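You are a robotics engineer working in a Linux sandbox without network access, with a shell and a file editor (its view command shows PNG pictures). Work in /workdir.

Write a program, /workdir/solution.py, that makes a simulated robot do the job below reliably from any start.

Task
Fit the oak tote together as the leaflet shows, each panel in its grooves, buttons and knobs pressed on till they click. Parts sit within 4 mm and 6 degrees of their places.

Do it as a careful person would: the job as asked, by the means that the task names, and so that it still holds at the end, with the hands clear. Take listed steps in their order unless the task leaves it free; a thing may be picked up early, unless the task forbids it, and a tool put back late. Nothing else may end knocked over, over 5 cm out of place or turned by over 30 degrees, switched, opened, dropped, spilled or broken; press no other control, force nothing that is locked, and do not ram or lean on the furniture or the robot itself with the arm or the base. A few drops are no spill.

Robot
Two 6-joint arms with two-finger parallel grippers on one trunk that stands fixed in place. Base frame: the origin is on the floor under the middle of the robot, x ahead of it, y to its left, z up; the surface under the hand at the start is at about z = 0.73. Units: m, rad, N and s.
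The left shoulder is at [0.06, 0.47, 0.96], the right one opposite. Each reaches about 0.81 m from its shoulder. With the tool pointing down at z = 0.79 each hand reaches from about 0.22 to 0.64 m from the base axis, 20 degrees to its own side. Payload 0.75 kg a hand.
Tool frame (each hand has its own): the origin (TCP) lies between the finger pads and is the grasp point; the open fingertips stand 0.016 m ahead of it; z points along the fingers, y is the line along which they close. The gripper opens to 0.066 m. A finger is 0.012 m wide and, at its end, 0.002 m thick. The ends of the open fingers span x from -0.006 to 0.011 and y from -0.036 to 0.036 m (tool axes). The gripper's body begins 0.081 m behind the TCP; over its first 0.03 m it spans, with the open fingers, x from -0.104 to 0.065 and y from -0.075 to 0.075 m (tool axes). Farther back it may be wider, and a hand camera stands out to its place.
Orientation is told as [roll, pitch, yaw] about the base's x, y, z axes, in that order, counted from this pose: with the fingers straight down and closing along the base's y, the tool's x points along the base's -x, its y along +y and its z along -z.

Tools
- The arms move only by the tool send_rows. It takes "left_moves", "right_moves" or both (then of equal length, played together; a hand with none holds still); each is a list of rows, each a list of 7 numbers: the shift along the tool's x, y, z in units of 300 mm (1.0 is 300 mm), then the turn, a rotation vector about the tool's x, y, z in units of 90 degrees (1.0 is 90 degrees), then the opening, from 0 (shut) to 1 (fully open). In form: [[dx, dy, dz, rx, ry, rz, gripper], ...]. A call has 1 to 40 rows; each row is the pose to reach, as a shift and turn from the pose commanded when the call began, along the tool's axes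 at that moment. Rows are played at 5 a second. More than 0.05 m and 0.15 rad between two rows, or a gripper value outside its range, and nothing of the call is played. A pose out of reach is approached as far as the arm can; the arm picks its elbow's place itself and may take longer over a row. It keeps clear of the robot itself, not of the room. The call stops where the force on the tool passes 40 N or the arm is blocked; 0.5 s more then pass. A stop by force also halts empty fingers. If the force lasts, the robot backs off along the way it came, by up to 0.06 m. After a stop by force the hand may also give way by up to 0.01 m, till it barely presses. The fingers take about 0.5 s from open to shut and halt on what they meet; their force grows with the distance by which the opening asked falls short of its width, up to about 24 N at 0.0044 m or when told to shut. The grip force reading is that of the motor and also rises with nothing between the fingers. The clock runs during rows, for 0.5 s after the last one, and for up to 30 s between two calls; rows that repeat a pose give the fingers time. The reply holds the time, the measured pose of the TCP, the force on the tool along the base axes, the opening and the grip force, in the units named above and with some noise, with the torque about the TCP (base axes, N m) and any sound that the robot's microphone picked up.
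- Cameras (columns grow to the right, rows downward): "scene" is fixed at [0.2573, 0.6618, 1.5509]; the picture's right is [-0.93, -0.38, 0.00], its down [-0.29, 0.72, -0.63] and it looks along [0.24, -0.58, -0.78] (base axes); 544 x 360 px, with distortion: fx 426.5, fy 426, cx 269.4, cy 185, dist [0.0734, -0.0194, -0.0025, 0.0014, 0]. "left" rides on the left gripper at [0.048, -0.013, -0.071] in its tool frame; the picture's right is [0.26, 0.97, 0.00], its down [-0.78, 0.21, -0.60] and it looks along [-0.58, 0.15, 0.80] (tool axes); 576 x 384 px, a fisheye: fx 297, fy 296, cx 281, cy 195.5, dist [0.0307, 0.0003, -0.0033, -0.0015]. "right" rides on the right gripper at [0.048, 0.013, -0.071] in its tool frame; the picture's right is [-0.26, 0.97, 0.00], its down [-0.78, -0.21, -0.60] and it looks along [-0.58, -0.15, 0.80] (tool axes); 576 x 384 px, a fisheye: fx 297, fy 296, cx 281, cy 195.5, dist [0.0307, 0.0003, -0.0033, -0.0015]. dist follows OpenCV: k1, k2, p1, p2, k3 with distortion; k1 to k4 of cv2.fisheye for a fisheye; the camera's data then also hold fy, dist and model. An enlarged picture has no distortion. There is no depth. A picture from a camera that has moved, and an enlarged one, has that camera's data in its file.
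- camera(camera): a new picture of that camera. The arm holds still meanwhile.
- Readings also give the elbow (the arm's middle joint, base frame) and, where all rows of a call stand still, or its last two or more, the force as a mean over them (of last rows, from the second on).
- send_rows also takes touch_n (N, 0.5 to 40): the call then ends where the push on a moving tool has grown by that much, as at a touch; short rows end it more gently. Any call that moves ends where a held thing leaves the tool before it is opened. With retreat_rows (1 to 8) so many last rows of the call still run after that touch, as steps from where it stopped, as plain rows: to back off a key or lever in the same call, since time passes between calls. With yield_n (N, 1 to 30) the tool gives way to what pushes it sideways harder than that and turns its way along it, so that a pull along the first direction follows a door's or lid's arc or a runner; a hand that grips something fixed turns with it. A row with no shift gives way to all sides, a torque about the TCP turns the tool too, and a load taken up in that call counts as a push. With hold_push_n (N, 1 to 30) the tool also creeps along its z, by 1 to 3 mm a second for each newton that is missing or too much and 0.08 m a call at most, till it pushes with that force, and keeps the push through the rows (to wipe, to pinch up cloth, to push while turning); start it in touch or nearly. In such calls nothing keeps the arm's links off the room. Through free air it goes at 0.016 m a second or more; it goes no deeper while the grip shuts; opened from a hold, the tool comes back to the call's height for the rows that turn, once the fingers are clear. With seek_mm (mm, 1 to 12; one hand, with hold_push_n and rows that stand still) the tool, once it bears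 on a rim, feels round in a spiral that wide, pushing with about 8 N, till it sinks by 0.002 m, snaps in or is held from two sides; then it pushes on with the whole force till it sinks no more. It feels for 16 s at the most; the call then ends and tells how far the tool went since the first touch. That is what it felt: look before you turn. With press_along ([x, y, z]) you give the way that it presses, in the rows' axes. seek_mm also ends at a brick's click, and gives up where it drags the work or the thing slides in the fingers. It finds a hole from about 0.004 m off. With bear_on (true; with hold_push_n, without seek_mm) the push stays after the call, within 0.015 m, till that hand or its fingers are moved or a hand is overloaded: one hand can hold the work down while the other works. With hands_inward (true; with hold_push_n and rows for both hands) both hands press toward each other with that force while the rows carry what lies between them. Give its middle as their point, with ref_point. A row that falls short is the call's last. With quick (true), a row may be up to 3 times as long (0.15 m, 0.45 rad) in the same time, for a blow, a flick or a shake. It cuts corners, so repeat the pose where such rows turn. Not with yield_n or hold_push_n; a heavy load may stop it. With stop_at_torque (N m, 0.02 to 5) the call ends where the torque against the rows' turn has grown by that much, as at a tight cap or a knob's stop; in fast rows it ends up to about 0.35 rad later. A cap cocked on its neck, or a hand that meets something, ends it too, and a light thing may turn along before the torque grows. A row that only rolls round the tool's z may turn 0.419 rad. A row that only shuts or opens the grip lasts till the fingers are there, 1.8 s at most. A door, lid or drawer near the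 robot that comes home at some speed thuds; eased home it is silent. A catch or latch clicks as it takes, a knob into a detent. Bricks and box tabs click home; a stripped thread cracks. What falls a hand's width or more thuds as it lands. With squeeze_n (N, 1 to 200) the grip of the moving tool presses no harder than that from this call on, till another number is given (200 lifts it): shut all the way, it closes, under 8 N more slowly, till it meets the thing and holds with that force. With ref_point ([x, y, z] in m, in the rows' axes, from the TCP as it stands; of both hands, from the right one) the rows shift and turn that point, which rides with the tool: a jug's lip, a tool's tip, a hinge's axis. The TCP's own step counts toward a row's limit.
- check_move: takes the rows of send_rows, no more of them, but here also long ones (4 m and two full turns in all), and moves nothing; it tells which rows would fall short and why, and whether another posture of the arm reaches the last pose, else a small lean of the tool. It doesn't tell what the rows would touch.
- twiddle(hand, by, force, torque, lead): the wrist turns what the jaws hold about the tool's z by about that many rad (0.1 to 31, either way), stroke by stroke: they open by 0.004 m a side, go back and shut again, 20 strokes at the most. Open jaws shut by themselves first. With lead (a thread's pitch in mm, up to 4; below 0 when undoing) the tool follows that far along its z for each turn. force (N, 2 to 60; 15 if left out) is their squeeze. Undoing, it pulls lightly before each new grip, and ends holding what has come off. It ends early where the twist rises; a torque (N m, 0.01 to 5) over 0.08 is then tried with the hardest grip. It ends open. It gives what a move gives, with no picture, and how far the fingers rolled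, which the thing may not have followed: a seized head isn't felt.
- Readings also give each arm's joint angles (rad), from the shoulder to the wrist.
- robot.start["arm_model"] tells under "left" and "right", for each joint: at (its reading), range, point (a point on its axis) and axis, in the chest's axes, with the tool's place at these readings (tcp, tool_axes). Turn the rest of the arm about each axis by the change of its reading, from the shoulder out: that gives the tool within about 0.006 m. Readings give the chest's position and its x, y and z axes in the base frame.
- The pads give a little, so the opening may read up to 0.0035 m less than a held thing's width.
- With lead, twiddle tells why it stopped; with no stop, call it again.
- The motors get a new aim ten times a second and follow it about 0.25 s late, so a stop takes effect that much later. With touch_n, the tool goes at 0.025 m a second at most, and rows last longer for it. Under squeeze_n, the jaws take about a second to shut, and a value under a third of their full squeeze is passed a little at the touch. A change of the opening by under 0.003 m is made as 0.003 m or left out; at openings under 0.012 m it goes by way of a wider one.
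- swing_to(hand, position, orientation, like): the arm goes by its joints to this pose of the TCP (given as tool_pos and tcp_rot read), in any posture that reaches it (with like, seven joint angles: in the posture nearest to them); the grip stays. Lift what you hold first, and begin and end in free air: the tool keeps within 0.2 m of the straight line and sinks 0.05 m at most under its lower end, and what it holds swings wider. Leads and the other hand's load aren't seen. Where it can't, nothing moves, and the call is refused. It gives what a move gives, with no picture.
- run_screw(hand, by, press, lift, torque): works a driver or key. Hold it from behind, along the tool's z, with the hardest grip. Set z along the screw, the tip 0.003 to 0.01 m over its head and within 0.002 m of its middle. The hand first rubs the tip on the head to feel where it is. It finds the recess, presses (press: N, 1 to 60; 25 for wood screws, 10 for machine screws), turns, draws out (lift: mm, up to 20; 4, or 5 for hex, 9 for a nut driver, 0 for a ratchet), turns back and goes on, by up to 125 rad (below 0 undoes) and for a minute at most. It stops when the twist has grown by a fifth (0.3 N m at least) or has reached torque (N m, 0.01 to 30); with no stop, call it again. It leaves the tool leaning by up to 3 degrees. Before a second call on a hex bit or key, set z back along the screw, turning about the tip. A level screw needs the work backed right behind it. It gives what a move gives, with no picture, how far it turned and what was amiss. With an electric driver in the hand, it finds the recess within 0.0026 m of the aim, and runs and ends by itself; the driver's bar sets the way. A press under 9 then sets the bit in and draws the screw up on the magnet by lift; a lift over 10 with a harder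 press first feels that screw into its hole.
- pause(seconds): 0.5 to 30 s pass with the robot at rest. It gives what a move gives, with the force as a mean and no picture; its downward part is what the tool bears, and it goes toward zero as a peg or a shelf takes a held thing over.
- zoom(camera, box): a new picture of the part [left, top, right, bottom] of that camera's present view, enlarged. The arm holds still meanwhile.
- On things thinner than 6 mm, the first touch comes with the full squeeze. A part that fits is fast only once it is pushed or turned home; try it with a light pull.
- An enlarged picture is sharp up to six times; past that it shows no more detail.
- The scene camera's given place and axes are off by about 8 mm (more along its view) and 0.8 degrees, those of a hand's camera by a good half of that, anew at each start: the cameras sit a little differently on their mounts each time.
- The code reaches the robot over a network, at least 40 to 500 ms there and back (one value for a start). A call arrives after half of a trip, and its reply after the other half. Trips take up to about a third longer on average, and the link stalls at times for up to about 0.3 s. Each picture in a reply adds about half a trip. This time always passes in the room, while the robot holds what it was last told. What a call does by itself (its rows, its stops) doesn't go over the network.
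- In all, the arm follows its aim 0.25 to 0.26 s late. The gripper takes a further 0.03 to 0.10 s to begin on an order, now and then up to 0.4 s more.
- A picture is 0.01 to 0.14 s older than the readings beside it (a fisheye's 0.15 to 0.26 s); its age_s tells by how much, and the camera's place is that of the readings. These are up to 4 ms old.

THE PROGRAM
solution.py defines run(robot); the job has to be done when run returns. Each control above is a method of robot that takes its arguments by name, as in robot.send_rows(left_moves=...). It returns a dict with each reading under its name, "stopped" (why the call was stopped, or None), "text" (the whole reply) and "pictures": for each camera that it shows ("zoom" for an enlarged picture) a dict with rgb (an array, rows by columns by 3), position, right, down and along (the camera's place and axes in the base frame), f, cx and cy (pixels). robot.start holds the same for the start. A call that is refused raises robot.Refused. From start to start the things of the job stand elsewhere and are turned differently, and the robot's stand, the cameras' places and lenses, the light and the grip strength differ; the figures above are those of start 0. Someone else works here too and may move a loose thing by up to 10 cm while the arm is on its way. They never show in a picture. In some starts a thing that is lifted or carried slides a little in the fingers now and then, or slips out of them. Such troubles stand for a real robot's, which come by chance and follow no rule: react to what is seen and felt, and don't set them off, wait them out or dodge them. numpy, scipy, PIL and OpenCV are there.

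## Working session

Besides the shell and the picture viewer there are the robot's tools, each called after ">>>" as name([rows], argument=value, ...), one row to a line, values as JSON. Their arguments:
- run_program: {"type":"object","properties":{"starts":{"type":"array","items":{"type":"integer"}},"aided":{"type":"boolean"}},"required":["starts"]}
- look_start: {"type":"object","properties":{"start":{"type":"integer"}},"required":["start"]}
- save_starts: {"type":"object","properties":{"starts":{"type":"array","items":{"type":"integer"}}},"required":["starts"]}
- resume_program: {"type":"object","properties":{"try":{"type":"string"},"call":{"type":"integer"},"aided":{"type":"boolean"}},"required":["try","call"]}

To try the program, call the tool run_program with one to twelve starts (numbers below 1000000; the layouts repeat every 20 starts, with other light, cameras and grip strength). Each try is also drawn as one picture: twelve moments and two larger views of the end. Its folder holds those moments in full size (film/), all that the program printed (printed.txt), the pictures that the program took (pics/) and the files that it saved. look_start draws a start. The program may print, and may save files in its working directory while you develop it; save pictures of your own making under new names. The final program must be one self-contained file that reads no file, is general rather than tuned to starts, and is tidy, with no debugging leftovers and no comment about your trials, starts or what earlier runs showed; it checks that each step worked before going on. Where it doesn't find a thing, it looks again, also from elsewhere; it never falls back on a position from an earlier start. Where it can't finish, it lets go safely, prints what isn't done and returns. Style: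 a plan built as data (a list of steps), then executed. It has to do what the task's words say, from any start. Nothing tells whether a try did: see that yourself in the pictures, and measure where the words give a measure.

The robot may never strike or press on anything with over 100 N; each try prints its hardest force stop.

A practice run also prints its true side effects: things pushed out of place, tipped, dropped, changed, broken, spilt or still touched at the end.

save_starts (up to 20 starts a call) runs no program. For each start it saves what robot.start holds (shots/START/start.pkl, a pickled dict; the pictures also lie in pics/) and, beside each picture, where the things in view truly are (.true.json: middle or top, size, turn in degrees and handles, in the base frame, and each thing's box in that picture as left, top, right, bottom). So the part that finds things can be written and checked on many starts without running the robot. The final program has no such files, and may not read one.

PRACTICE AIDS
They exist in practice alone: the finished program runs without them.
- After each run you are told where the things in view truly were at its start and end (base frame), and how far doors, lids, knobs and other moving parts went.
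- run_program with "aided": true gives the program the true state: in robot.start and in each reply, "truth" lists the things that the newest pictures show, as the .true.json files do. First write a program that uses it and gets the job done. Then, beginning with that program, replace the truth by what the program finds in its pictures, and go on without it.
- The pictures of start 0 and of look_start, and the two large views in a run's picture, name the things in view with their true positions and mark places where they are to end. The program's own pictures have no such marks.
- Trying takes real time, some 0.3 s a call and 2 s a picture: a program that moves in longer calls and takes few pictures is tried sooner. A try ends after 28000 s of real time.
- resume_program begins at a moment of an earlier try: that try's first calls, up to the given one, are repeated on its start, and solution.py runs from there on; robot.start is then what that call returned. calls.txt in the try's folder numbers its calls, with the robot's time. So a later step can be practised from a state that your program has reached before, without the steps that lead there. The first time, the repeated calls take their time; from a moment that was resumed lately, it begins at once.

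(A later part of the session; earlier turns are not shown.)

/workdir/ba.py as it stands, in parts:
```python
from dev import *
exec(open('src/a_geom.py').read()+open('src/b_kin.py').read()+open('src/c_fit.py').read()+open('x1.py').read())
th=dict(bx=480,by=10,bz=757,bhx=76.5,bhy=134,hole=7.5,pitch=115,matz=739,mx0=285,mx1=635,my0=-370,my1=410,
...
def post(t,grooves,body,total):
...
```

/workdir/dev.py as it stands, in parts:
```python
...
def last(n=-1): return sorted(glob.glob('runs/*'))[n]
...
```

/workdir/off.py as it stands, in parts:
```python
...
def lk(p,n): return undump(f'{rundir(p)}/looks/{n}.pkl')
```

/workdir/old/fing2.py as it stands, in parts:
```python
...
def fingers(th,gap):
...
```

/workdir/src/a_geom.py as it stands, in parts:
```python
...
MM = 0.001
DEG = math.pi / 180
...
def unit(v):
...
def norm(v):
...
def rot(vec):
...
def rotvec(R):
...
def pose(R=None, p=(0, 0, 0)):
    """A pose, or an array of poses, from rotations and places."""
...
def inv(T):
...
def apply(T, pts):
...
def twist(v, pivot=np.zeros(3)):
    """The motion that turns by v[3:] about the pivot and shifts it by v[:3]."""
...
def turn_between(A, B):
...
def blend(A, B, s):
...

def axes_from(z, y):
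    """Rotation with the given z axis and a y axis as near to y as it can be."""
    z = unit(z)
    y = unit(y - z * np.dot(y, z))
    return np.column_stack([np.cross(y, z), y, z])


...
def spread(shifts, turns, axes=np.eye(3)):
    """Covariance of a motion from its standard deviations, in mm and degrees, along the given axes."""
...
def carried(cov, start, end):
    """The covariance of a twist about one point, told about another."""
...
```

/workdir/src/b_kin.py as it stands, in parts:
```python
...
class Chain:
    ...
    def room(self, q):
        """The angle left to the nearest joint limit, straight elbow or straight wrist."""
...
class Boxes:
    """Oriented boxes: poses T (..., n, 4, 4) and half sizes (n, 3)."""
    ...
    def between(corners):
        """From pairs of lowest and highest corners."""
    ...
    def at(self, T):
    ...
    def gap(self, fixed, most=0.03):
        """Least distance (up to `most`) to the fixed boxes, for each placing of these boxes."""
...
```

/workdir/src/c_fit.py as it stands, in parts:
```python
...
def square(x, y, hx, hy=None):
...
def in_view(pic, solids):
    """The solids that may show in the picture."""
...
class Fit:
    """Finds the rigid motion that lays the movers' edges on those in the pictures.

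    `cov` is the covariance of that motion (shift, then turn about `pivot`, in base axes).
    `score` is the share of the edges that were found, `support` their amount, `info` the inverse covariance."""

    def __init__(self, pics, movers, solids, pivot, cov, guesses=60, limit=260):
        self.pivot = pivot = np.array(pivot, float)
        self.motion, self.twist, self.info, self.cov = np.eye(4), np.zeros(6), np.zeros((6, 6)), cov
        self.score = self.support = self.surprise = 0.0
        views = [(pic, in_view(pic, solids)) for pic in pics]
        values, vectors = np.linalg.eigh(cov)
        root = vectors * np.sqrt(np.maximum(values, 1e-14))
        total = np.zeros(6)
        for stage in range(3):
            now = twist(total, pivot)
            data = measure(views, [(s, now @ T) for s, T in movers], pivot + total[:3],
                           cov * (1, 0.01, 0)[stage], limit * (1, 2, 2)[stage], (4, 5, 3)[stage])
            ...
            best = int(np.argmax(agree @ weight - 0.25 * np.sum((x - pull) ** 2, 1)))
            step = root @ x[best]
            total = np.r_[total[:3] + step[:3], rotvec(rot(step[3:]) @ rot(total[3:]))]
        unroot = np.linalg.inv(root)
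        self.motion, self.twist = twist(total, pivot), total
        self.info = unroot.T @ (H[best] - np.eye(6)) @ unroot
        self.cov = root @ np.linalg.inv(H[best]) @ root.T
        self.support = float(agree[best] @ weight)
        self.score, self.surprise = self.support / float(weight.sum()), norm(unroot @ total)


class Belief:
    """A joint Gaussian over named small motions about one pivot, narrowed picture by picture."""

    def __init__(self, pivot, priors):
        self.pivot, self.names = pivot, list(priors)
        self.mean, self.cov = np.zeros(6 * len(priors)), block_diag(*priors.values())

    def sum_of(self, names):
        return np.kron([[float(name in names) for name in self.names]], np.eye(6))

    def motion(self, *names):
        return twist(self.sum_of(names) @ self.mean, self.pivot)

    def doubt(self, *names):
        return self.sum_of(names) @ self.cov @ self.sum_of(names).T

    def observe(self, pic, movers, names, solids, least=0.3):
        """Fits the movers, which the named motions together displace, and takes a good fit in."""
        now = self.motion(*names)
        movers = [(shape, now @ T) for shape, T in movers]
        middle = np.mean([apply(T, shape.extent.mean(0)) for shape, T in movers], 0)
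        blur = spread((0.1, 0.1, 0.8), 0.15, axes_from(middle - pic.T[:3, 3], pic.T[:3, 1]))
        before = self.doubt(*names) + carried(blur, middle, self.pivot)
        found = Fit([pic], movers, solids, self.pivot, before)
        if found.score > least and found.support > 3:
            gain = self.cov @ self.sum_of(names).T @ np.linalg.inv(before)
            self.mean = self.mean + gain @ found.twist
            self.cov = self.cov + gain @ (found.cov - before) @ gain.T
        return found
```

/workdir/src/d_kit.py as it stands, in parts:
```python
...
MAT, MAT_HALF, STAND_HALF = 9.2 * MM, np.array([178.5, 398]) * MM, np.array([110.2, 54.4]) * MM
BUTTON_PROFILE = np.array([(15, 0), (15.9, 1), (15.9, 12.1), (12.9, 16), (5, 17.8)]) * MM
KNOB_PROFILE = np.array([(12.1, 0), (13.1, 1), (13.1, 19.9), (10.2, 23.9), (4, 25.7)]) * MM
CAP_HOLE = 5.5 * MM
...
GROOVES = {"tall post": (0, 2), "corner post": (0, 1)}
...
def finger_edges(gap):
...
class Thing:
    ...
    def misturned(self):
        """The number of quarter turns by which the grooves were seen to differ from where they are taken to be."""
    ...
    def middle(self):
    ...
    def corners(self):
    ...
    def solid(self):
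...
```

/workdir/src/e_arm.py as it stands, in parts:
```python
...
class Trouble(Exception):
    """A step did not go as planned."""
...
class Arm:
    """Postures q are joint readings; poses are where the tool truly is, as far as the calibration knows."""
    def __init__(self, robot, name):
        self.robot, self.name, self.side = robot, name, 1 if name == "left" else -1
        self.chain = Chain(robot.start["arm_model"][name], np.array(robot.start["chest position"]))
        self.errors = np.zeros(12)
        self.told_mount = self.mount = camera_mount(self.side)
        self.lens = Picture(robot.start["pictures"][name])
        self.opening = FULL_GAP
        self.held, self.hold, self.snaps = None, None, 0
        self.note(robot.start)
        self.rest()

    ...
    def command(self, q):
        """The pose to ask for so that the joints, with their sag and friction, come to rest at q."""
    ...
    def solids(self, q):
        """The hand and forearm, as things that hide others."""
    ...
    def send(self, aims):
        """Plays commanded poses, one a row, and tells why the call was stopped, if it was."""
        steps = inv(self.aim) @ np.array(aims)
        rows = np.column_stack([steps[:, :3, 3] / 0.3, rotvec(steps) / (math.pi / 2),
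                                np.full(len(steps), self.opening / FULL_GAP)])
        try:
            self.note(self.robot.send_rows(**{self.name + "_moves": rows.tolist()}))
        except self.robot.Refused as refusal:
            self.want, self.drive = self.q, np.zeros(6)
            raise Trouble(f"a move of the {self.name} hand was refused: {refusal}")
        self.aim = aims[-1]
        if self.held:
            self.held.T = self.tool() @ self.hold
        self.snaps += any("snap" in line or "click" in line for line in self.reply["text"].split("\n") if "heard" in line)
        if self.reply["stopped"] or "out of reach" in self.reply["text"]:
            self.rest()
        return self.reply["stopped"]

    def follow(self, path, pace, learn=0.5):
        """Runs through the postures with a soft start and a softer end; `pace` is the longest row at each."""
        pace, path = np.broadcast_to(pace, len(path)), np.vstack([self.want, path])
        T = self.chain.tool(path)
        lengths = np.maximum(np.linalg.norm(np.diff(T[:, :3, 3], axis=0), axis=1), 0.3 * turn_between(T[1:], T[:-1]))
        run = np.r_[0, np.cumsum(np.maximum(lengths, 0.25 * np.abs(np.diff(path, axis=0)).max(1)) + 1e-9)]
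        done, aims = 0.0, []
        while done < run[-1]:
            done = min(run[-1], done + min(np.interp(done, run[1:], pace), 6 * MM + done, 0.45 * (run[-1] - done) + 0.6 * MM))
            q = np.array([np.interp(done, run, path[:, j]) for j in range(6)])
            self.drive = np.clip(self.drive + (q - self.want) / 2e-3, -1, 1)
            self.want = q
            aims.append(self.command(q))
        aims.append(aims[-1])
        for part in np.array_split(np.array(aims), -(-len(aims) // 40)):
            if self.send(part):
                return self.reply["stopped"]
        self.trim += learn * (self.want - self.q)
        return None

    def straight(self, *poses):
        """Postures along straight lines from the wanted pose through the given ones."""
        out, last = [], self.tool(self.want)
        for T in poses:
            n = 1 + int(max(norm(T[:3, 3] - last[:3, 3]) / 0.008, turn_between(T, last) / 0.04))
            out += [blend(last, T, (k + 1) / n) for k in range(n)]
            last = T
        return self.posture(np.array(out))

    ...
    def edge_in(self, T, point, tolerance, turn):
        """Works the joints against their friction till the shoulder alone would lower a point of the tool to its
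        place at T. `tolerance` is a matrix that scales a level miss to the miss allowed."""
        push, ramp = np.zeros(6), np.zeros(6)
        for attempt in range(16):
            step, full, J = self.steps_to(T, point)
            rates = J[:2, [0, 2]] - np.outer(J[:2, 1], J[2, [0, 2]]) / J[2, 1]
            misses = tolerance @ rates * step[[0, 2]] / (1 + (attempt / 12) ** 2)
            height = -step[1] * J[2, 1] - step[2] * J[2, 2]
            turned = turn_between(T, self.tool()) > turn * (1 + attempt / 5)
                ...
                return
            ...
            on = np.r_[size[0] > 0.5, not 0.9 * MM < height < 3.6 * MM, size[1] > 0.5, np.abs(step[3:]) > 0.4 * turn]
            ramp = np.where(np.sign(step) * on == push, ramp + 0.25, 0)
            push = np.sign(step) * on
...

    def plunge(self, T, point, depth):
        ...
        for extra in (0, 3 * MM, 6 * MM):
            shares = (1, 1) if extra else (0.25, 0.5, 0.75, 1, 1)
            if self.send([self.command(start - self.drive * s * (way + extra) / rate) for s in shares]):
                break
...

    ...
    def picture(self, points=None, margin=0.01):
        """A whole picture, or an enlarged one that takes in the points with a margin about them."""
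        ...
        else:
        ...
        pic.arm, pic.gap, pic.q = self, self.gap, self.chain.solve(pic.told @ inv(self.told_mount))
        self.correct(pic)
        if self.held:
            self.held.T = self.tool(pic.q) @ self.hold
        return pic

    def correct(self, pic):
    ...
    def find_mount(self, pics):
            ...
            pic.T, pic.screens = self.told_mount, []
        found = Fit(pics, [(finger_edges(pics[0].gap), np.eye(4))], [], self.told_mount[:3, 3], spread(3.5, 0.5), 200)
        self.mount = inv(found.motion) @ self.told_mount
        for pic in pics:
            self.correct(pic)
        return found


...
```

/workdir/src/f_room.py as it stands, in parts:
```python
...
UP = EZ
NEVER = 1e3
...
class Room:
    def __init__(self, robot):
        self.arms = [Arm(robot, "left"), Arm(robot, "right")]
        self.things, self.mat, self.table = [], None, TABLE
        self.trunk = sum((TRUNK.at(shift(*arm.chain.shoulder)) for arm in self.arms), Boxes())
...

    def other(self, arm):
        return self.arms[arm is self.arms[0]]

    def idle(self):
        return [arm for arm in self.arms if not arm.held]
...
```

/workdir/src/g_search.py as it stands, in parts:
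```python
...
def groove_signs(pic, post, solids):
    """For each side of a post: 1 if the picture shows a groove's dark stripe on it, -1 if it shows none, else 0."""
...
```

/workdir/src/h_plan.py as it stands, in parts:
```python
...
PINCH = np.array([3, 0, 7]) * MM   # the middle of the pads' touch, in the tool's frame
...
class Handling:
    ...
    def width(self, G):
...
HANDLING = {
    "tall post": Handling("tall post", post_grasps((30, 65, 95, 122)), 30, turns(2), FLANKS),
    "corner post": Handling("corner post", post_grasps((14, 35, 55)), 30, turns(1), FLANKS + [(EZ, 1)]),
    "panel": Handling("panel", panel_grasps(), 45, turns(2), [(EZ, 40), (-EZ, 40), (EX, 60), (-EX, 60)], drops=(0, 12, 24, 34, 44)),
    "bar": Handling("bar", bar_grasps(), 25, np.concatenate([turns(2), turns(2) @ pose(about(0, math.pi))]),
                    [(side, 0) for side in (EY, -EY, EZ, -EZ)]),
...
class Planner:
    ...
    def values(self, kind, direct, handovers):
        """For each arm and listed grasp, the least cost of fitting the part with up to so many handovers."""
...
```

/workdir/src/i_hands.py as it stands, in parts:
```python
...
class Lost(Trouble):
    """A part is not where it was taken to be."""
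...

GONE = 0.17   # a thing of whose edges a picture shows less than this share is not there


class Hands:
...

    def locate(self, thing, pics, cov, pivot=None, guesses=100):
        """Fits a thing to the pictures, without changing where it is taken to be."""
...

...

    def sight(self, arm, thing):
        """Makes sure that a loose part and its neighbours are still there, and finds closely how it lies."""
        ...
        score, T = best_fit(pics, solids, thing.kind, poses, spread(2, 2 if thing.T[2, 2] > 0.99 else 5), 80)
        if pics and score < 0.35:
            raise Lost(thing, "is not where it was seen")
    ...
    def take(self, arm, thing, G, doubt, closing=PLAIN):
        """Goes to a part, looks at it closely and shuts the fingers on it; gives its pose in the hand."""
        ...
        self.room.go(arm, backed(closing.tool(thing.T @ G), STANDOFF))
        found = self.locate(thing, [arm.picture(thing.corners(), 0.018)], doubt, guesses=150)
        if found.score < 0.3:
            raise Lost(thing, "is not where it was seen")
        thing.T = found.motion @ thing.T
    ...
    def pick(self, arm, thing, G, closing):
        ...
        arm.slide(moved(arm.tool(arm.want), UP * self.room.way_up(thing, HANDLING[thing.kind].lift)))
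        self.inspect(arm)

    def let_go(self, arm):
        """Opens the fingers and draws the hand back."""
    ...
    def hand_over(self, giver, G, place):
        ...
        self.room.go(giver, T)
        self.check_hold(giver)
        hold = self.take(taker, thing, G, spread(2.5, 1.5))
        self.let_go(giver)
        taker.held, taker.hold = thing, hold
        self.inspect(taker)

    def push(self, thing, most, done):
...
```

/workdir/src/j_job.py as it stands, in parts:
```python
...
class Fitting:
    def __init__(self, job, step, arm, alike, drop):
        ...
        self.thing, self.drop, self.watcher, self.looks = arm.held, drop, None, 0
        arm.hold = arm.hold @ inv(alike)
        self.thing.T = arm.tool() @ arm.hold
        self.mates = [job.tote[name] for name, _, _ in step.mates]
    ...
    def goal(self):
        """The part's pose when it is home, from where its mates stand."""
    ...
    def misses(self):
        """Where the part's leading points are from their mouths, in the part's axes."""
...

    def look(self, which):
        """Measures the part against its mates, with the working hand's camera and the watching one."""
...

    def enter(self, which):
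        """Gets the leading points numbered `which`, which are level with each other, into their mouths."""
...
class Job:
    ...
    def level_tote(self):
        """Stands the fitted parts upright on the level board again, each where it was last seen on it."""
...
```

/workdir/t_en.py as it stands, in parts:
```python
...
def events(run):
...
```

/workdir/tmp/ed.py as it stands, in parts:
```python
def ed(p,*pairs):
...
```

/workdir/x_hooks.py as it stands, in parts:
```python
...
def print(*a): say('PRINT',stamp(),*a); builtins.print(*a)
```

```bash
cd /workdir && cat tmp/ed.py; grep -n "solids(" src/*.py | cut -c1-140; cat > tmp/e1.py <<'E'
exec(open('/workdir/tmp/ed.py').read())
ed('src/d_kit.py',"[(15, 0), (15.9, 1), (15.9, 12.1), (12.9, 16), (5, 17.8)]","[(15.1, 0), (15.9, 0.8), (15.9, 11.7), (12.8, 16), (7.7, 17.9)]",
 "[(12.1, 0), (13.1, 1), (13.1, 19.9), (10.2, 23.9), (4, 25.7)]","[(12.4, 0), (13.4, 1), (13.4, 20), (10.4, 23.9), (5.4, 25.9)]")
ed('src/c_fit.py','''    `score` is the share of the edges that were found, `support` their amount, `info` the inverse covariance."""''',
'''    `score` is the share of the edges that were found, `support` their amount, `worth` what it has beyond chance,
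    and `info` the inverse covariance."""''',
"self.score = self.support = self.surprise = 0.0","self.score = self.support = self.worth = 0.0",
'''        self.score, self.surprise = self.support / float(weight.sum()), norm(unroot @ total)
''','''        self.score, self.worth = self.support / float(weight.sum()), self.support - 0.2 * float(weight.sum())


def fit_from(starts, pics, movers, solids, pivot, cov, guesses=60):
    """The best of the fits that begin with each of these motions."""
    fits = [Fit(pics, [(shape, start @ T) for shape, T in movers], solids, pivot, cov, guesses) for start in starts]
    found, start = max(zip(fits, starts), key=lambda pair: pair[0].worth)
    found.motion = found.motion @ start
    return found
''')
ed('src/e_arm.py','''        self.held, self.hold, self.snaps = None, None, 0
''','''        self.partner, self.held, self.hold, self.snaps = None, None, None, 0
''','''        steps = inv(self.aim) @ np.array(aims)
''','''        aims = [blend(A, B, share) for A, B in zip([self.aim, *aims], aims)
                for share in shares(max(norm((B - A)[:3, 3]) / 0.048, turn_between(A, B) / 0.145))]
        if len(aims) > 40:
            return self.send(aims[:len(aims) // 2]) or self.send(aims[len(aims) // 2:])
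        steps = inv(self.aim) @ np.array(aims)
''','''        aims.append(aims[-1])
        for part in np.array_split(np.array(aims), -(-len(aims) // 40)):
            if self.send(part):
                return self.reply["stopped"]
''','''        if self.send(aims + aims[-1:]):
            return self.reply["stopped"]
''',"0.3 * turn_between(T[1:], T[:-1])","0.33 * turn_between(T[1:], T[:-1])",
'''            n = 1 + int(max(norm(T[:3, 3] - last[:3, 3]) / 0.008, turn_between(T, last) / 0.04))
            out += [blend(last, T, (k + 1) / n) for k in range(n)]
''','''            out += [blend(last, T, share) for share in shares(max(norm((T - last)[:3, 3]) / 0.008, turn_between(T, last) / 0.04))]
''',"ramp + 0.25, 0)","np.minimum(ramp + 0.25, 1.5), 0)",
'''            shares = (1, 1) if extra else (0.25, 0.5, 0.75, 1, 1)
            if self.send([self.command(start - self.drive * s * (way + extra) / rate) for s in shares]):''',
'''            stages = (1, 1) if extra else (0.25, 0.5, 0.75, 1, 1)
            if self.send([self.command(start - self.drive * s * (way + extra) / rate) for s in stages]):''',
'''        self.correct(pic)
        if self.held:
''','''        self.correct(pic)
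        pic.screens += [(shape, inv(pic.T) @ T) for shape, T in in_view(pic, self.partner.solids(self.partner.q))]
        if self.held:
''','''        found = Fit(pics, [(finger_edges(pics[0].gap), np.eye(4))], [], self.told_mount[:3, 3], spread(3.5, 0.5), 200)
        self.mount = inv(found.motion) @ self.told_mount
        for pic in pics:
            self.correct(pic)
        return found
''','''        starts = pose(None, np.array(list(itertools.product((-5, 0, 5), (-5, 0, 5), (-9, -4.5, 0, 4.5, 9)))) * MM)
        found = fit_from(starts, pics, [(finger_edges(pics[0].gap), np.eye(4))], [], self.told_mount[:3, 3], spread(2.5, 0.5), 100)
        self.mount = inv(found.motion) @ self.told_mount
        for pic in pics:
            self.correct(pic)
''')
ed('src/a_geom.py','''def axes_from(z, y):''','''def shares(steps):
    """Even shares of a way, up to the whole of it, for more than so many steps."""
    return np.linspace(0, 1, 2 + int(steps))[1:]


def axes_from(z, y):''')
E
python tmp/e1.py; grep -n "\.other(" src/*.py | wc -l
```

```text
def ed(p,*pairs):
    p='/workdir/'+p; s=open(p).read()
    for a,b in zip(pairs[::2],pairs[1::2]):
        assert s.count(a)==1,(p,s.count(a),a)
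        s=s.replace(a,b)
    open(p,'w').write(s)
src/e_arm.py:71:    def solids(self, q):
src/f_room.py:59:    def solids(self, arm, without=()):
src/f_room.py:62:        return [thing.solid() for thing in self.things if thing not in without] + other.solids(other.q)
src/f_room.py:194:        solids, best = self.solids(arm), (NEVER, None)
src/g_find.py:49:    solids = room.other(arm).solids(room.other(arm).q) + [one.held.solid() for one in room.arms if one.held]
src/i_hands.py:23:        solids = self.room.solids(pics[0].arm, [thing])
src/i_hands.py:28:            thing.signs += groove_signs(pic, thing, self.room.solids(pic.arm, [thing]))
src/i_hands.py:56:            solids = room.solids(arm, [other])
src/i_hands.py:61:        pics, solids = [pic for pic in pics if pic], room.solids(arm, [thing])
src/j_job.py:105:                found = belief.observe(pic, [one.solid() for one in things], names + extra, room.solids(pic.arm, things))
src/j_job.py:341:            found = Fit([pic], [part.solid() for part in rest], room.solids(pic.arm, rest), thing.middle(), spread(1.5, 0.3
15
```

```bash
cd /workdir && sed -i -E 's/(self\.room|room|self)\.other\((\w+)\)/\2.partner/g' src/*.py x_hooks.py t_dry.py && cat > tmp/e2.py <<'E'
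exec(open('/workdir/tmp/ed.py').read())
ed('src/f_room.py','''        self.arms = [Arm(robot, "left"), Arm(robot, "right")]
''','''        self.arms = left, right = [Arm(robot, "left"), Arm(robot, "right")]
        left.partner, right.partner = right, left
''','''    def other(self, arm):
        return self.arms[arm is self.arms[0]]

''','','''    def solids(self, arm, without=()):
        """All that may hide something from this arm's camera, but for its own fingers."""
        other = arm.partner
        return [thing.solid() for thing in self.things if thing not in without] + other.solids(other.q)
''','''    def solids(self, without=()):
        """The things that may hide something from a camera."""
        return [thing.solid() for thing in self.things if thing not in without]
''',"self.solids(arm), (NEVER, None)","self.solids() + worker.solids(worker.q), (NEVER, None)")
ed('src/g_find.py','''    solids = arm.partner.solids(arm.partner.q) + [one.held.solid() for one in room.arms if one.held]
    pic.screens += [(shape, inv(pic.T) @ T) for shape, T in solids]
''','''    pic.screens += [(one.held.shape, inv(pic.T) @ one.held.T) for one in room.arms if one.held]
''')
s=open('/workdir/src/i_hands.py').read()
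a=s.index('    def locate('); b=s.index('    def sight(')
s=s[:a]+'''    def locate(self, thing, pics, cov, starts=STAYED, pivot=None, guesses=100):
        """Fits a thing to the pictures, without changing where it is taken to be."""
        pivot = thing.middle() if pivot is None else pivot
        return fit_from(starts, pics, [thing.solid()], self.room.solids([thing]), pivot, cov, guesses)

    def read_grooves(self, thing, pics):
        for pic in pics if thing.kind in GROOVES else ():
            thing.signs += groove_signs(pic, thing, self.room.solids([thing]))

    def check_hold(self, arm):
        thing = arm.held
        if arm.gap < 0.6 * HANDLING[thing.kind].width(inv(arm.hold)) - MM:
            arm.held = None
            raise Lost(thing, "is not between the fingers")

    def find_hold(self, arm, pics, ways):
        """Finds how the held part sits between the pads; it may have swung round, or slid in one of so many ways."""
        thing, tool = arm.held, arm.tool(pics[0].q)
        thing.T, pinch, normal = tool @ arm.hold, apply(tool, PINCH), tool[:3, 1]
        down, pads = unit(normal * normal[2] - UP), Boxes.between([pinch, pinch])

        def slides(count, lengths):
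            return [rot(normal * k * 2 * math.pi / count) @ down * length * MM for k in range(count) for length in lengths]

        def search(found, shifts, swings, slid=3.5, swung=5):
            starts = np.array([twist(np.r_[d, normal * swing * DEG], pinch) for d in shifts for swing in swings])
            starts = starts[thing.shape.bulk.at(starts @ thing.T).gap(pads) < 7 * MM]
            cov = spread((slid, 0.4, slid), (0.6, swung, 0.6), tool)
            other = self.locate(thing, pics, cov, starts, pinch, 80) if len(starts) else found
            return other if not found or other.worth > 1.1 * found.worth + 0.6 else found

        found = search(None, [0 * down], [0], 1.5, 2)
        found = search(search(found, [0 * down], (0, -12, 12)), slides(ways, (7, 14, 21, 28)), [0])
        if not found or found.score < 0.36:
            found = search(found, slides(1, (0, 20)) + slides(4, [10]), range(-96, 97, 12))
        if found and found.score > SEEN:
            thing.T = found.motion @ thing.T
            arm.hold = inv(tool) @ thing.T
            self.read_grooves(thing, pics)
        return found

    def inspect(self, arm):
        """Looks at the held part; tells whether it still sits much as it did."""
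        self.check_hold(arm)
        before = arm.hold
        self.find_hold(arm, [arm.picture(arm.held.corners(), 0.025)], 8)
        return not slipped(before, arm.hold)

'''+s[b:]
open('/workdir/src/i_hands.py','w').write(s)
ed('src/i_hands.py','''GONE = 0.17   # a thing of whose edges a picture shows less than this share is not there
''','''GONE, SEEN = 0.17, 0.26   # shares of a thing's edges in the pictures: under one it is not there, over the other it is
STAYED = [np.eye(4)]


def slipped(before, after):
    """Whether two holds on a part differ so much that what was planned for one may not do for the other."""
    return norm(apply(after @ inv(before), PINCH) - PINCH) > 4 * MM or turn_between(before, after) > 6 * DEG
''',"solids = room.solids(arm, [other])","solids = room.solids([other])","room.solids(arm, [thing])","room.solids([thing])",
"if pics and score < 0.35:","if pics and score < SEEN:",
'''        found = self.locate(thing, [arm.picture(thing.corners(), 0.018)], doubt, guesses=150)
        if found.score < 0.3:
''','''        pics = [arm.picture(thing.corners(), 0.018)]
        found = self.locate(thing, pics, doubt, guesses=150)
        if found.score < 0.4:
            nudges = [twist(v * np.repeat((7 * MM, 6 * DEG), 3), thing.middle()) for v in np.r_[np.eye(6), -np.eye(6)]]
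            found = self.locate(thing, pics, doubt, STAYED + nudges, guesses=150)
        if found.score < 0.3:
''','''        self.inspect(arm)
        T = released @ inv(arm.hold)
''','''        if not self.inspect(arm):
            return
        T = released @ inv(arm.hold)
''','''        self.check_hold(giver)
        hold = self.take(taker, thing, G, spread(2.5, 1.5))
        self.let_go(giver)
        taker.held, taker.hold = thing, hold
        self.inspect(taker)
''','''        if self.inspect(giver):
            hold = self.take(taker, thing, G, spread(2.5, 2))
            self.let_go(giver)
            taker.held, taker.hold = thing, hold
            self.inspect(taker)
''')
ed('src/j_job.py',"room.solids(pic.arm, rest)","room.solids(rest)")
E
python tmp/e2.py; sed -n 1,112p src/b_kin.py | grep -n -A42 "^class Boxes"
```

```text
68:class Boxes:
69-    """Oriented boxes: poses T (..., n, 4, 4) and half sizes (n, 3)."""
70-
71-    def __init__(self, T=np.zeros((0, 4, 4)), half=np.zeros((0, 3))):
72-        self.T, self.half = T, half
73-
74-    @staticmethod
75-    def between(corners):
76-        """From pairs of lowest and highest corners."""
77-        corners = np.array(corners, float).reshape(-1, 2, 3)
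78-        return Boxes(pose(None, corners.mean(1)), np.abs(corners[:, 1] - corners[:, 0]) / 2)
79-
80-    def at(self, T):
81-        return Boxes(T[..., None, :, :] @ self.T, self.half)
82-
83-    def __add__(self, other):
84-        lead = np.broadcast_shapes(self.T.shape[:-3], other.T.shape[:-3])
85-        return Boxes(np.concatenate([np.broadcast_to(b.T, lead + b.T.shape[-3:]) for b in (self, other)], -3),
86-                     np.vstack([self.half, other.half]))
87-
88-    def bounds(self):
89-        return self.T[..., :3, 3], (np.abs(self.T[..., :3, :3]) @ self.half[..., None])[..., 0]
90-
91-    def gap(self, fixed, most=0.03):
92-        """Least distance (up to `most`) to the fixed boxes, for each placing of these boxes."""
93-        flat = Boxes(self.T.reshape((-1,) + self.T.shape[-3:]), self.half)
94-        (c, e), (fc, fe) = flat.bounds(), fixed.bounds()
95-        out = np.full(len(c), most)
96-        near = np.ones(c.shape[:2] + (len(fc),), bool)
97-        for k in range(3):
98-            near &= np.abs(c[:, :, None, k] - fc[:, k]) < e[:, :, None, k] + (fe[:, k] + most)
99-        m, i, j = np.nonzero(near)
100-        if len(m):
101-            X = inv(fixed.T)[j] @ flat.T[m, i]
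102-            R, t, a, b = X[:, :3, :3], X[:, :3, 3], fixed.half[j], self.half[i]
103-            Q = np.abs(R)
104-            best = np.maximum((np.abs(t) - a - np.einsum("nij,nj->ni", Q, b)).max(1),
105-                              (np.abs(np.einsum("nij,ni->nj", R, t)) - b - np.einsum("nij,ni->nj", Q, a)).max(1))
106-            nxt, prv = [1, 2, 0], [2, 0, 1]
107-            across = (np.abs(t[:, prv, None] * R[:, nxt] - t[:, nxt, None] * R[:, prv])
108-                      - a[:, nxt, None] * Q[:, prv] - a[:, prv, None] * Q[:, nxt]
109-                      - b[:, None, nxt] * Q[:, :, prv] - b[:, None, prv] * Q[:, :, nxt])
110-            size = np.sqrt(np.maximum(1 - R * R, 1e-9))
```

```bash
cd /workdir && cat > tmp/e3.py <<'E'
exec(open('/workdir/tmp/ed.py').read())
s=open('/workdir/src/i_hands.py').read()
a=s.index('        def search(found'); b=s.index('            thing.T = found.motion @ thing.T\n            arm.hold')
s=s[:a]+'''        def search(shifts, swings, slid=3.5, swung=5):
            starts = np.array([twist(np.r_[d, normal * swing * DEG], pinch) for d in shifts for swing in swings])
            gaps = thing.shape.bulk.at(starts @ thing.T).gap(pads)
            cov = spread((slid, 0.4, slid), (0.6, swung, 0.6), tool)
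            return self.locate(thing, pics, cov, starts[gaps <= max(7 * MM, gaps.min())], pinch, 80)

        found = clearer(search([0 * down], [0], 1.5, 2), search([0 * down], (0, -12, 12)))
        found = clearer(found, search(slides(ways, (7, 14, 21, 28)), [0]))
        if found.score < 0.36:
            found = clearer(found, search(slides(1, (0, 20)) + slides(4, [10]), range(-96, 97, 12)))
        if found.score > SEEN:
'''+s[b:]
s=s.replace('''            self.read_grooves(thing, pics)
        return found

    def inspect''','''            self.read_grooves(thing, pics)

    def inspect''')
open('/workdir/src/i_hands.py','w').write(s)
s=open('/workdir/src/c_fit.py').read()
a=s.index('class Belief:')
s=s[:a]+'''def clearer(likely, other):
    """The likely fit, unless the other one is clearly better."""
    return other if other.worth > 1.1 * likely.worth + 0.6 else likely


BLUR = [(0.1, 0.1, 0.8), 0.15, 0]


class Belief:
    """A joint Gaussian over small motions about one pivot, narrowed picture by picture. Each motion moves a group of
    things, or a picture's camera; `priors` holds each group with the covariance of its motion."""

    def __init__(self, pivot, priors):
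        self.pivot, self.groups, self.cov = pivot, [group for group, _ in priors], block_diag(*(cov for _, cov in priors))

    def observe(self, pic, things, solids):
        """Fits things that move together to a picture and, if the fit is good, moves all by it. Gives the fit's score."""
        A = np.kron([[(things[0] in group) - (pic in group) for group in self.groups]], np.eye(6))
        middle = self.pivot if BLUR[2] else np.mean([thing.middle() for thing in things], 0)
        blur = spread(BLUR[0], BLUR[1], axes_from(middle - pic.T[:3, 3], pic.T[:3, 1]))
        before = A @ self.cov @ A.T + carried(blur, middle, self.pivot)
        found = Fit([pic], [thing.solid() for thing in things], solids, self.pivot, before)
        if found.score > 0.3 and found.support > 3:
            gain = self.cov @ A.T @ np.linalg.inv(before)
            self.cov = self.cov + gain @ (found.cov - before) @ gain.T
            for group, step in zip(self.groups, (gain @ found.twist).reshape(-1, 6)):
                for member in group:
                    member.T = twist(step, self.pivot) @ member.T
        return found.score
'''
open('/workdir/src/c_fit.py','w').write(s)
s=open('/workdir/src/j_job.py').read()
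a=s.index('    def look(self, which):'); b=s.index('    def enter(self')
s=s[:a]+'''    def reckon(self, pics, pivot):
        """Narrows down where the tote, the mates and the held part are; tells how well each of them showed."""
        arm, thing, tote, base = self.arm, self.thing, list(self.job.tote.values()), self.job.tote["base"]
        tool, posts = arm.tool(pics[0].q), [mate for mate in self.mates if mate is not base]
        slid = 0.7 if self.looks else 2.0
        priors = [(tote, carried(spread((slid, slid, 0.7), (0.15, 0.15, 0.35 * slid)), base.T[:3, 3], pivot)),
                  (pics[1:], spread(1.2, 0.25)),
                  ([thing], carried(spread((1.2, 0.4, 1.2), (0.5, 1.5, 0.5), tool), apply(tool, PINCH), pivot))]
        priors += [([post], carried(spread((0.6, 0.6, 0.15), (0.5, 0.5, 2.5)), post.T[:3, 3], pivot)) for post in posts]
        belief, shown = Belief(pivot, priors), {}
        for things in [[part for part in tote if part not in posts]] + [[one] for one in posts + [thing]]:
            if thing in things:
                self.hands.find_hold(arm, pics, 1)
            shown[things[0]] = max([belief.observe(pic, things, self.room.solids(things)) for pic in pics])
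        arm.hold = inv(tool) @ thing.T
        return shown

    def look(self, which):
        """Measures the part against its mates, with the working hand's camera and the watching one."""
        arm, thing = self.arm, self.thing
        self.hands.check_hold(arm)
        self.job.level_tote()
        mouths, corners = self.mouths(), thing.corners()
        around = (mouths[which, None] + np.array(square(0, 0, 0.03)) @ np.eye(2, 3)).reshape(-1, 3)
        corners[:, 2] = np.minimum(corners[:, 2], mouths[which[0], 2] + 0.05)
        pics = [arm.picture(np.vstack([around, corners]), 0.01)]
        if self.watcher:
            pics.append(self.watcher.picture(np.vstack([around, mouths, thing.corners()]), 0.025))
        shown = self.reckon(pics, mouths[which].mean(0))
        self.looks += 1
        if shown[thing] < SEEN or slipped(self.hold, arm.hold):
            raise Trouble(f"the {thing.kind} has slipped in the fingers")
        if thing.misturned():
            raise Trouble(f"the grooves of the {thing.kind} face the wrong way")
        for (name, _, _), mate in zip(self.step.mates, self.mates):
            if self.looks > 1 and name != "base" and shown[mate] < SEEN and not mate.checked:
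                mate.checked = True
                self.job.home.remove(name)
                raise Trouble(f"the {name} does not show in its place")

'''+s[b:]
open('/workdir/src/j_job.py','w').write(s)
ed('src/j_job.py',"        arm.hold = arm.hold @ inv(alike)\n","        self.hold = arm.hold = arm.hold @ inv(alike)\n")
E
python tmp/e3.py; cat > t_est.py <<'E'
# t_est.py RUN kinds variant... : re-estimates the looks after plunges
from off import *
import load as L
from t_en import events
np.set_printoptions(precision=2,suppress=True,linewidth=200)
def fix(s):
    l,r=s.room.arms; l.partner,r.partner=r,l
    for p in s.pics:
        if len(p.screens)==2: p.screens=p.screens+[(sh,inv(p.T)@T) for sh,T in in_view(p,p.arm.partner.solids(p.arm.partner.q))]
    return s
def redo(e):
    s=fix(lk(e['run'],e['v'])); s.job.level_tote(); sh=s.reckon(s.pics,s.mouths()[e['w']].mean(0))
    return s,sh
if __name__=='__main__':
  ev=[e for e in events(sys.argv[1]) if e['kind'] in sys.argv[2].split(',')]
  L.Hands.find_hold=lambda *a:None
  for var in sys.argv[3:]:
    exec(var,L.__dict__); res={}
    for e in ev:
        if not e['ok'] and e['n']>3: continue
        s,sh=redo(e)
        if sh[s.thing]>.3: res.setdefault((e['kind'],e['ok']),[]).append(s.misses()[e['w']].mean(0)*1e3)
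    print(var)
    for k in dict.fromkeys(k for k,_ in res):
        A,B=np.array(res[k,True]),np.array(res.get((k,False),[[0,0,0]]))
        print('  ',k,len(A),'mean',A[:,:2].mean(0),'rms',np.sqrt((A[:,:2]**2).mean(0)),'p90',np.percentile(np.abs(A[:,:2]),90,0),'| rim',len(B),np.percentile(B[:,2],[10,50,90]),flush=True)
E
export OMP_NUM_THREADS=1 OPENBLAS_NUM_THREADS=1; K=tall,corner,side0,side1,end,button,knob
time (python t_est.py 027 $K "BLUR[:]=(.1,.1,.8),.15,0" "BLUR[:]=(.1,.1,2),.4,1" > tmp/o1.txt 2>&1 & python t_est.py 027 $K "BLUR[:]=(.1,.1,.8),.15,1" "BLUR[:]=(.2,.2,1),.3,1" > tmp/o2.txt 2>&1; wait); cat tmp/o1.txt tmp/o2.txt
```

```text
BLUR[:]=(.1,.1,.8),.15,0
   tall 20 mean [0.17 0.22] rms [0.5 0.3] p90 [0.76 0.54] | rim 7 [-0.24  0.45  0.84]
   corner 35 mean [-0.23 -0.1 ] rms [0.51 0.57] p90 [0.86 0.89] | rim 26 [0.04 0.72 1.41]
   side0 32 mean [0.28 0.05] rms [1.43 0.69] p90 [2.06 0.71] | rim 1 [-0.27 -0.27 -0.27]
   side1 32 mean [-0.21  0.11] rms [0.77 0.45] p90 [1.32 0.67] | rim 2 [0.78 0.84 0.9 ]
   end 15 mean [-1.07 -0.08] rms [1.21 0.31] p90 [1.97 0.54] | rim 2 [-4.65 -2.32  0.02]
   button 28 mean [-0.3   0.06] rms [0.49 0.38] p90 [0.7  0.62] | rim 1 [-1.84 -1.84 -1.84]
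   knob 10 mean [0.22 0.34] rms [0.47 0.62] p90 [0.61 0.93] | rim 23 [-0.23  0.26  0.74]
BLUR[:]=(.1,.1,2),.4,1
   tall 20 mean [0.21 0.28] rms [0.48 0.35] p90 [0.66 0.55] | rim 7 [-0.84  0.29  0.69]
   corner 35 mean [-0.21 -0.23] rms [0.46 0.56] p90 [0.76 0.71] | rim 26 [-0.57  0.23  0.48]
   side0 32 mean [0.57 0.14] rms [1.61 0.69] p90 [2.65 0.61] | rim 1 [-0.17 -0.17 -0.17]
   side1 32 mean [-0.11  0.13] rms [0.65 0.52] p90 [1.2 0.7] | rim 2 [0.68 0.81 0.93]
   end 15 mean [-1.11 -0.22] rms [1.23 0.44] p90 [1.92 0.67] | rim 2 [-3.69 -1.59  0.52]
   button 28 mean [-0.24 -0.06] rms [0.67 0.41] p90 [1.11 0.59] | rim 1 [-1.81 -1.81 -1.81]
   knob 10 mean [0.05 0.17] rms [0.58 0.46] p90 [0.69 0.76] | rim 23 [-0.36 -0.23  0.06]
BLUR[:]=(.1,.1,.8),.15,1
   tall 20 mean [0.16 0.27] rms [0.45 0.32] p90 [0.66 0.48] | rim 7 [-0.01  0.53  1.09]
   corner 35 mean [-0.28 -0.24] rms [0.46 0.51] p90 [0.72 0.61] | rim 26 [-0.55  0.31  0.53]
   side0 32 mean [0.37 0.11] rms [1.47 0.68] p90 [2.13 0.63] | rim 1 [-0.28 -0.28 -0.28]
   side1 32 mean [-0.29  0.13] rms [0.91 0.48] p90 [1.3 0.7] | rim 2 [0.55 0.56 0.58]
   end 15 mean [-1.08 -0.11] rms [1.21 0.29] p90 [1.86 0.46] | rim 2 [-4.34 -2.05  0.23]
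   button 28 mean [-0.23 -0.01] rms [0.47 0.42] p90 [0.79 0.6 ] | rim 1 [-1.84 -1.84 -1.84]
   knob 10 mean [0.13 0.19] rms [0.4  0.54] p90 [0.5  0.84] | rim 23 [-0.27 -0.14  1.1 ]
BLUR[:]=(.2,.2,1),.3,1
   tall 20 mean [0.18 0.28] rms [0.46 0.34] p90 [0.68 0.5 ] | rim 7 [-0.12  0.58  0.83]
   corner 35 mean [-0.24 -0.22] rms [0.47 0.51] p90 [0.72 0.63] | rim 26 [-0.42  0.41  0.62]
   side0 32 mean [0.44 0.1 ] rms [1.54 0.69] p90 [2.49 0.66] | rim 1 [-0.08 -0.08 -0.08]
   side1 32 mean [-0.15  0.1 ] rms [0.76 0.49] p90 [1.26 0.75] | rim 2 [0.66 0.69 0.72]
   end 15 mean [-1.05 -0.16] rms [1.18 0.33] p90 [1.89 0.5 ] | rim 2 [-3.99 -1.84  0.3 ]
   button 28 mean [-0.28  0.01] rms [0.62 0.33] p90 [0.87 0.53] | rim 1 [-1.75 -1.75 -1.75]
   knob 10 mean [0.13 0.25] rms [0.35 0.52] p90 [0.51 0.86] | rim 23 [-0.31 -0.14  0.83]
real	2m8.400s
user	4m9.932s
sys	0m2.399s
```

```bash
cd /workdir && cat > t_est2.py <<'E'
from t_est import *
L.Hands.find_hold=lambda *a:None
L.BLUR[:]=(.12,.12,1),.2,1
for e in events('027'):
    if e['kind']=='corner' and (not e['ok'] or e['n']>1):
        s,sh=redo(e); print(e['run'][-2:],e['v'],e['n'],'IN' if e['ok'] else '  ',e['miss'],np.round(s.misses()[0]*1e3,1),np.round(rotvec(inv(s.goal())@s.thing.T)/DEG,1))
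E
export OMP_NUM_THREADS=1 OPENBLAS_NUM_THREADS=1; python t_est2.py | tr -s ' ' | paste - - | cut -c1-190
```

```text
20 26 1 [-1.5 9. 11.7] [-1.6 8.9 11.2] [ 1.8 -1.2 1.3]	20 32 2 [-4.2 5.1 0.5] [-4.1 5.2 0.5] [0.3 0.5 0.6]
20 36 3 [-3.8 -6.7 0.7] [-3.7 -6.6 0.5] [-1. 0.5 0.2]	20 46 4 [-2.2 0.5 0.7] [-2.2 0.5 0.5] [0.1 0.1 0. ]
20 67 1 [1. 0.3 1.1] [ 1. -0.2 -0. ] [-0. 0.3 1.4]	20 71 2 [ 1.1 -1.9 1.7] [ 1.2 -2.3 0.6] [-0.3 -0.1 -0.4]
20 75 3 [0.5 0.4 0.6] [ 0.6 0.1 -0.4] [-0. -0.1 -0.3]	20 79 4 [ 1.3 -0.9 1.6] [ 1.4 -1.3 0.6] [-0.1 -0.1 -0.4]
20 83 5 [ 0.5 -0.9 1.7] [ 0.7 -1.3 0.7] [ 0.1 -0.4 -0.4]	20 87 6 [ 1.5 -1.2 1.7] [ 1.7 -1.5 0.6] [ 0. -0.1 -0.2]
20 91 7 [ 0.9 -1.9 1.7] [ 1.1 -2.4 0.7] [ 0.1 -0.5 -0.2]	20 95 8 [0.1 0.8 0.2] [ 0.3 0.4 -0.9] [ 0. -0.2 -0. ]
20 99 1 [ 1.1 -3.4 1.6] [ 1.3 -4. 0.5] [-0.3 -0.2 -1. ]	20 103 2 [ 0.6 -0.3 1.5] [ 0.8 -0.9 0.5] [-0.1 -0.1 0.1]
20 107 3 [ 1.8 -0.4 1.4] [ 2. -0.8 0.4] [-0. -0.6 -0.7]	20 111 4 [ 1.7 -1.8 1.6] [ 2. -2.3 0.5] [-0.1 -0.3 -0.3]
20 115 5 [ 0.3 -0.9 1.5] [ 0.5 -1.3 0.6] [ 0. -0.4 -0.3]	20 119 6 [ 1.9 -1.7 1.4] [ 2.1 -2.3 0.4] [ 0.1 -0. -0.6]
20 123 7 [ 0.7 -1. 1.5] [ 0.9 -1.6 0.6] [-0.4 -0.2 0.3]	20 127 8 [0.2 0.4 0.4] [ 0.5 0.2 -0.8] [ 0.1 -0. -0.4]
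20 131 1 [ 0.7 -1.4 1.4] [ 0.8 -1.6 0.5] [-0.1 0.1 -2. ]	20 135 2 [ 1.6 -2.2 1.5] [ 1.9 -2.6 0.5] [ 0.1 -0.3 -0.4]
20 139 3 IN [ 0. 0.9 -5.6] [-0. 0.7 -6.1] [ 0.1 -0. 0.7]	21 48 1 [-0.1 1.8 0.6] [-0. 1.8 0.3] [-0.1 0.4 0.3]
21 52 2 IN [-0.5 -0.4 -6.3] [-0.3 -0.5 -6.3] [-0.2 0.2 0.6]	22 50 1 [-0.7 2. 0.9] [-0.6 2.4 0.3] [ 0.7 -0.3 -0.6]
22 54 2 [-0.7 1.5 0.7] [-0.7 2. 0.2] [ 0.1 1. -0.1]	22 58 3 [-1.1 2.1 0.6] [-1. 2.5 0.1] [ 0.1 -0.1 -0. ]
22 62 4 IN [-0.2 -0.9 -3.5] [-0.1 -0.6 -3.8] [-0. 0.8 0. ]	24 51 1 [-1. 0.4 -1.2] [-1. 0.3 -0.8] [-0.1 0.4 0. ]
24 55 2 IN [-0.8 0.2 -2.6] [-0.7 0.1 -2.4] [-0.1 -0.4 0. ]	24 66 1 [2. 1.1 0.8] [ 2.4 1.2 -0.1] [-0.7 -0.9 -0.1]
24 70 2 IN [-0.4 -0.2 -6.2] [-0.3 -0.4 -6.4] [-0.2 -0. 0.3]	25 53 1 [-0.4 -1.3 0.8] [-1. -1.3 0.4] [ 0.1 0.6 -0.6]
25 57 2 [-1.3 -1.9 0.9] [-1.9 -2. 0.4] [-0.4 0.2 -0.7]	25 61 3 [-1.4 -0.4 0.9] [-2. -0.4 0.5] [-0.1 0.6 -1. ]
25 65 4 [1.6 0.1 0. ] [ 0.7 -0.3 -0.8] [1.1 0.1 0.1]	25 69 5 [-1.9 -1.2 0.8] [-2.6 -1.4 0.3] [ 0.2 0.8 -0.3]
25 73 6 IN [ 1. 0.1 -3.5] [ 0.1 -0.2 -4. ] [ 0.4 0.4 -0.5]	26 72 1 [3.5 0.8 0.1] [3.8 0.6 0.1] [-0.7 -0.1 0.4]
26 76 2 [2.6 0.7 0.1] [2.9 0.6 0.1] [-0. 0.2 0.4]	26 80 3 [2.2 0. 0. ] [ 2.5 -0.2 0. ] [-0.4 -1.4 -0.2]
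26 84 4 [2.8 0.2 0.1] [3.2 0.1 0.2] [-0.1 -0.2 0.1]	26 88 5 [1.7 2.5 0.2] [2. 2.3 0.1] [-0. 0.1 0.1]
26 92 6 [3.8 1.6 0.2] [4.2 1.5 0.1] [-0. -0.1 0.2]	26 96 7 [ 2.1 -0.2 0. ] [ 2.4 -0.4 0.1] [ 0.4 -0.4 -0.1]
26 100 8 IN [-1. -0.3 -4.9] [-0.7 -0.4 -4.5] [-0.2 -0.1 0.1]	29 26 1 [ 0. -0.4 -0.7] [-0.2 -0.2 -0.8] [0.2 0.1 1. ]
29 30 2 [ 0.5 -0.1 -0.1] [ 0. -0. -0.6] [ 0.1 0.1 -0.2]	29 34 3 IN [ 0.2 -0.4 -6.4] [-0.1 -0.4 -6.5] [ 0.5 0.8 -1.2]
29 79 1 [-1.3 0.9 1.4] [-1.9 -0.1 0.3] [-0.7 0.9 -0. ]	29 83 2 IN [-0.4 0.7 -4.5] [-0.8 -0.3 -5.2] [-0. 0.8 -0.1]
```

```bash
cd /workdir && grep -B3 -A22 'look v\[70, 71\]' runs/027_start26/out.txt | grep -v 'hold v0' | tr -s ' ' | cut -c1-150
```

```text
[359 t684 cpu83] CHECKPOINT near left post
[359 t684 cpu83] fit left p[ 0. -1. 35.] az-86 t25 drop 0 room 0.43
 look v[70, 71] miss [-1. 2.4 10.6] rot [0.3 0.3 0.1] sc [66 56 52 55] tote [ 0.3 -1.3 -0.1] F[1.4, -0.5, 3.6] gap 25.4
 edged 3 [1.2 0.6 2.9] [ 0.6 -1.2 2.9 -0.2 0. -0.1] F[1.3, -0.8, 2.9] gap 25.4
 plunged 3 [3. 0.6 0.8] F[-6.7, 6.1, 10.3] gap 25.4
 look v[72, 73] miss [3.5 0.8 0.1] rot [-0.7 -0.2 0.4] sc [64 58 48 53] tote [-0.3 -0.2 -0.5] F[-6.7, 6.1, 10.3] gap 25.4
 look v[74, 75] miss [ 0.7 -2.1 4.6] rot [-0.2 0.3 -0.1] sc [61 55 48 55] tote [ 0.2 -0.2 -0.1] F[11.5, -8.4, -4.8] gap 25.4
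 edged 3 [0.4 0.4 3.3] [ 0.4 -0.4 3.3 -0.1 -0.2 -0.4] F[-8.2, 6.9, 1.1] gap 25.4
 plunged 3 [2.1 0.8 0.6] F[-0.7, 0.4, 11.7] gap 25.4
 look v[76, 77] miss [2.6 0.7 0.1] rot [0. 0.2 0.4] sc [58 60 48 57] tote [-0. 0.1 -0.4] F[-0.7, 0.4, 11.7] gap 25.4
 look v[78, 79] miss [-0.4 -2.6 3.2] rot [-0.4 1.6 0.1] sc [59 57 48 31] tote [-1.1 -0.1 -0.3] F[6.1, -4.9, -6.1] gap 25.4
 edged 3 [0.7 0.9 2.2] [ 0.3 -0.6 2.2 0. 0. -0.3] F[-6.4, 2.6, 2.4] gap 25.4
 plunged 3 [1. 1.1 0.7] F[-7.4, 5.9, 10.6] gap 25.4
 look v[80, 81] miss [2.2 0. 0. ] rot [-0.3 -1.5 -0.2] sc [59 61 48 54] tote [ 1. -0. -0.4] F[-7.4, 5.9, 10.6] gap 25.4
 look v[82, 83] miss [0.2 0.2 5.6] rot [-0.2 -0.1 -0.1] sc [59 61 49 55] tote [ 0.4 -0. 0. ] F[1.4, -2.0, -7.4] gap 25.4
 edged 6 [1.6 0.4 3.4] [ 1. -1.1 3.4 -0.2 -0. 0.3] F[2.3, -1.2, 3.2] gap 25.4
 plunged 3 [ 2. -0. 0.4] F[-4.3, 2.4, 9.5] gap 25.4
 look v[84, 85] miss [2.8 0.2 0.1] rot [-0.1 -0.3 0.2] sc [58 60 49 57] tote [-0.2 0. -0.4] F[-4.3, 2.4, 9.5] gap 25.4
```

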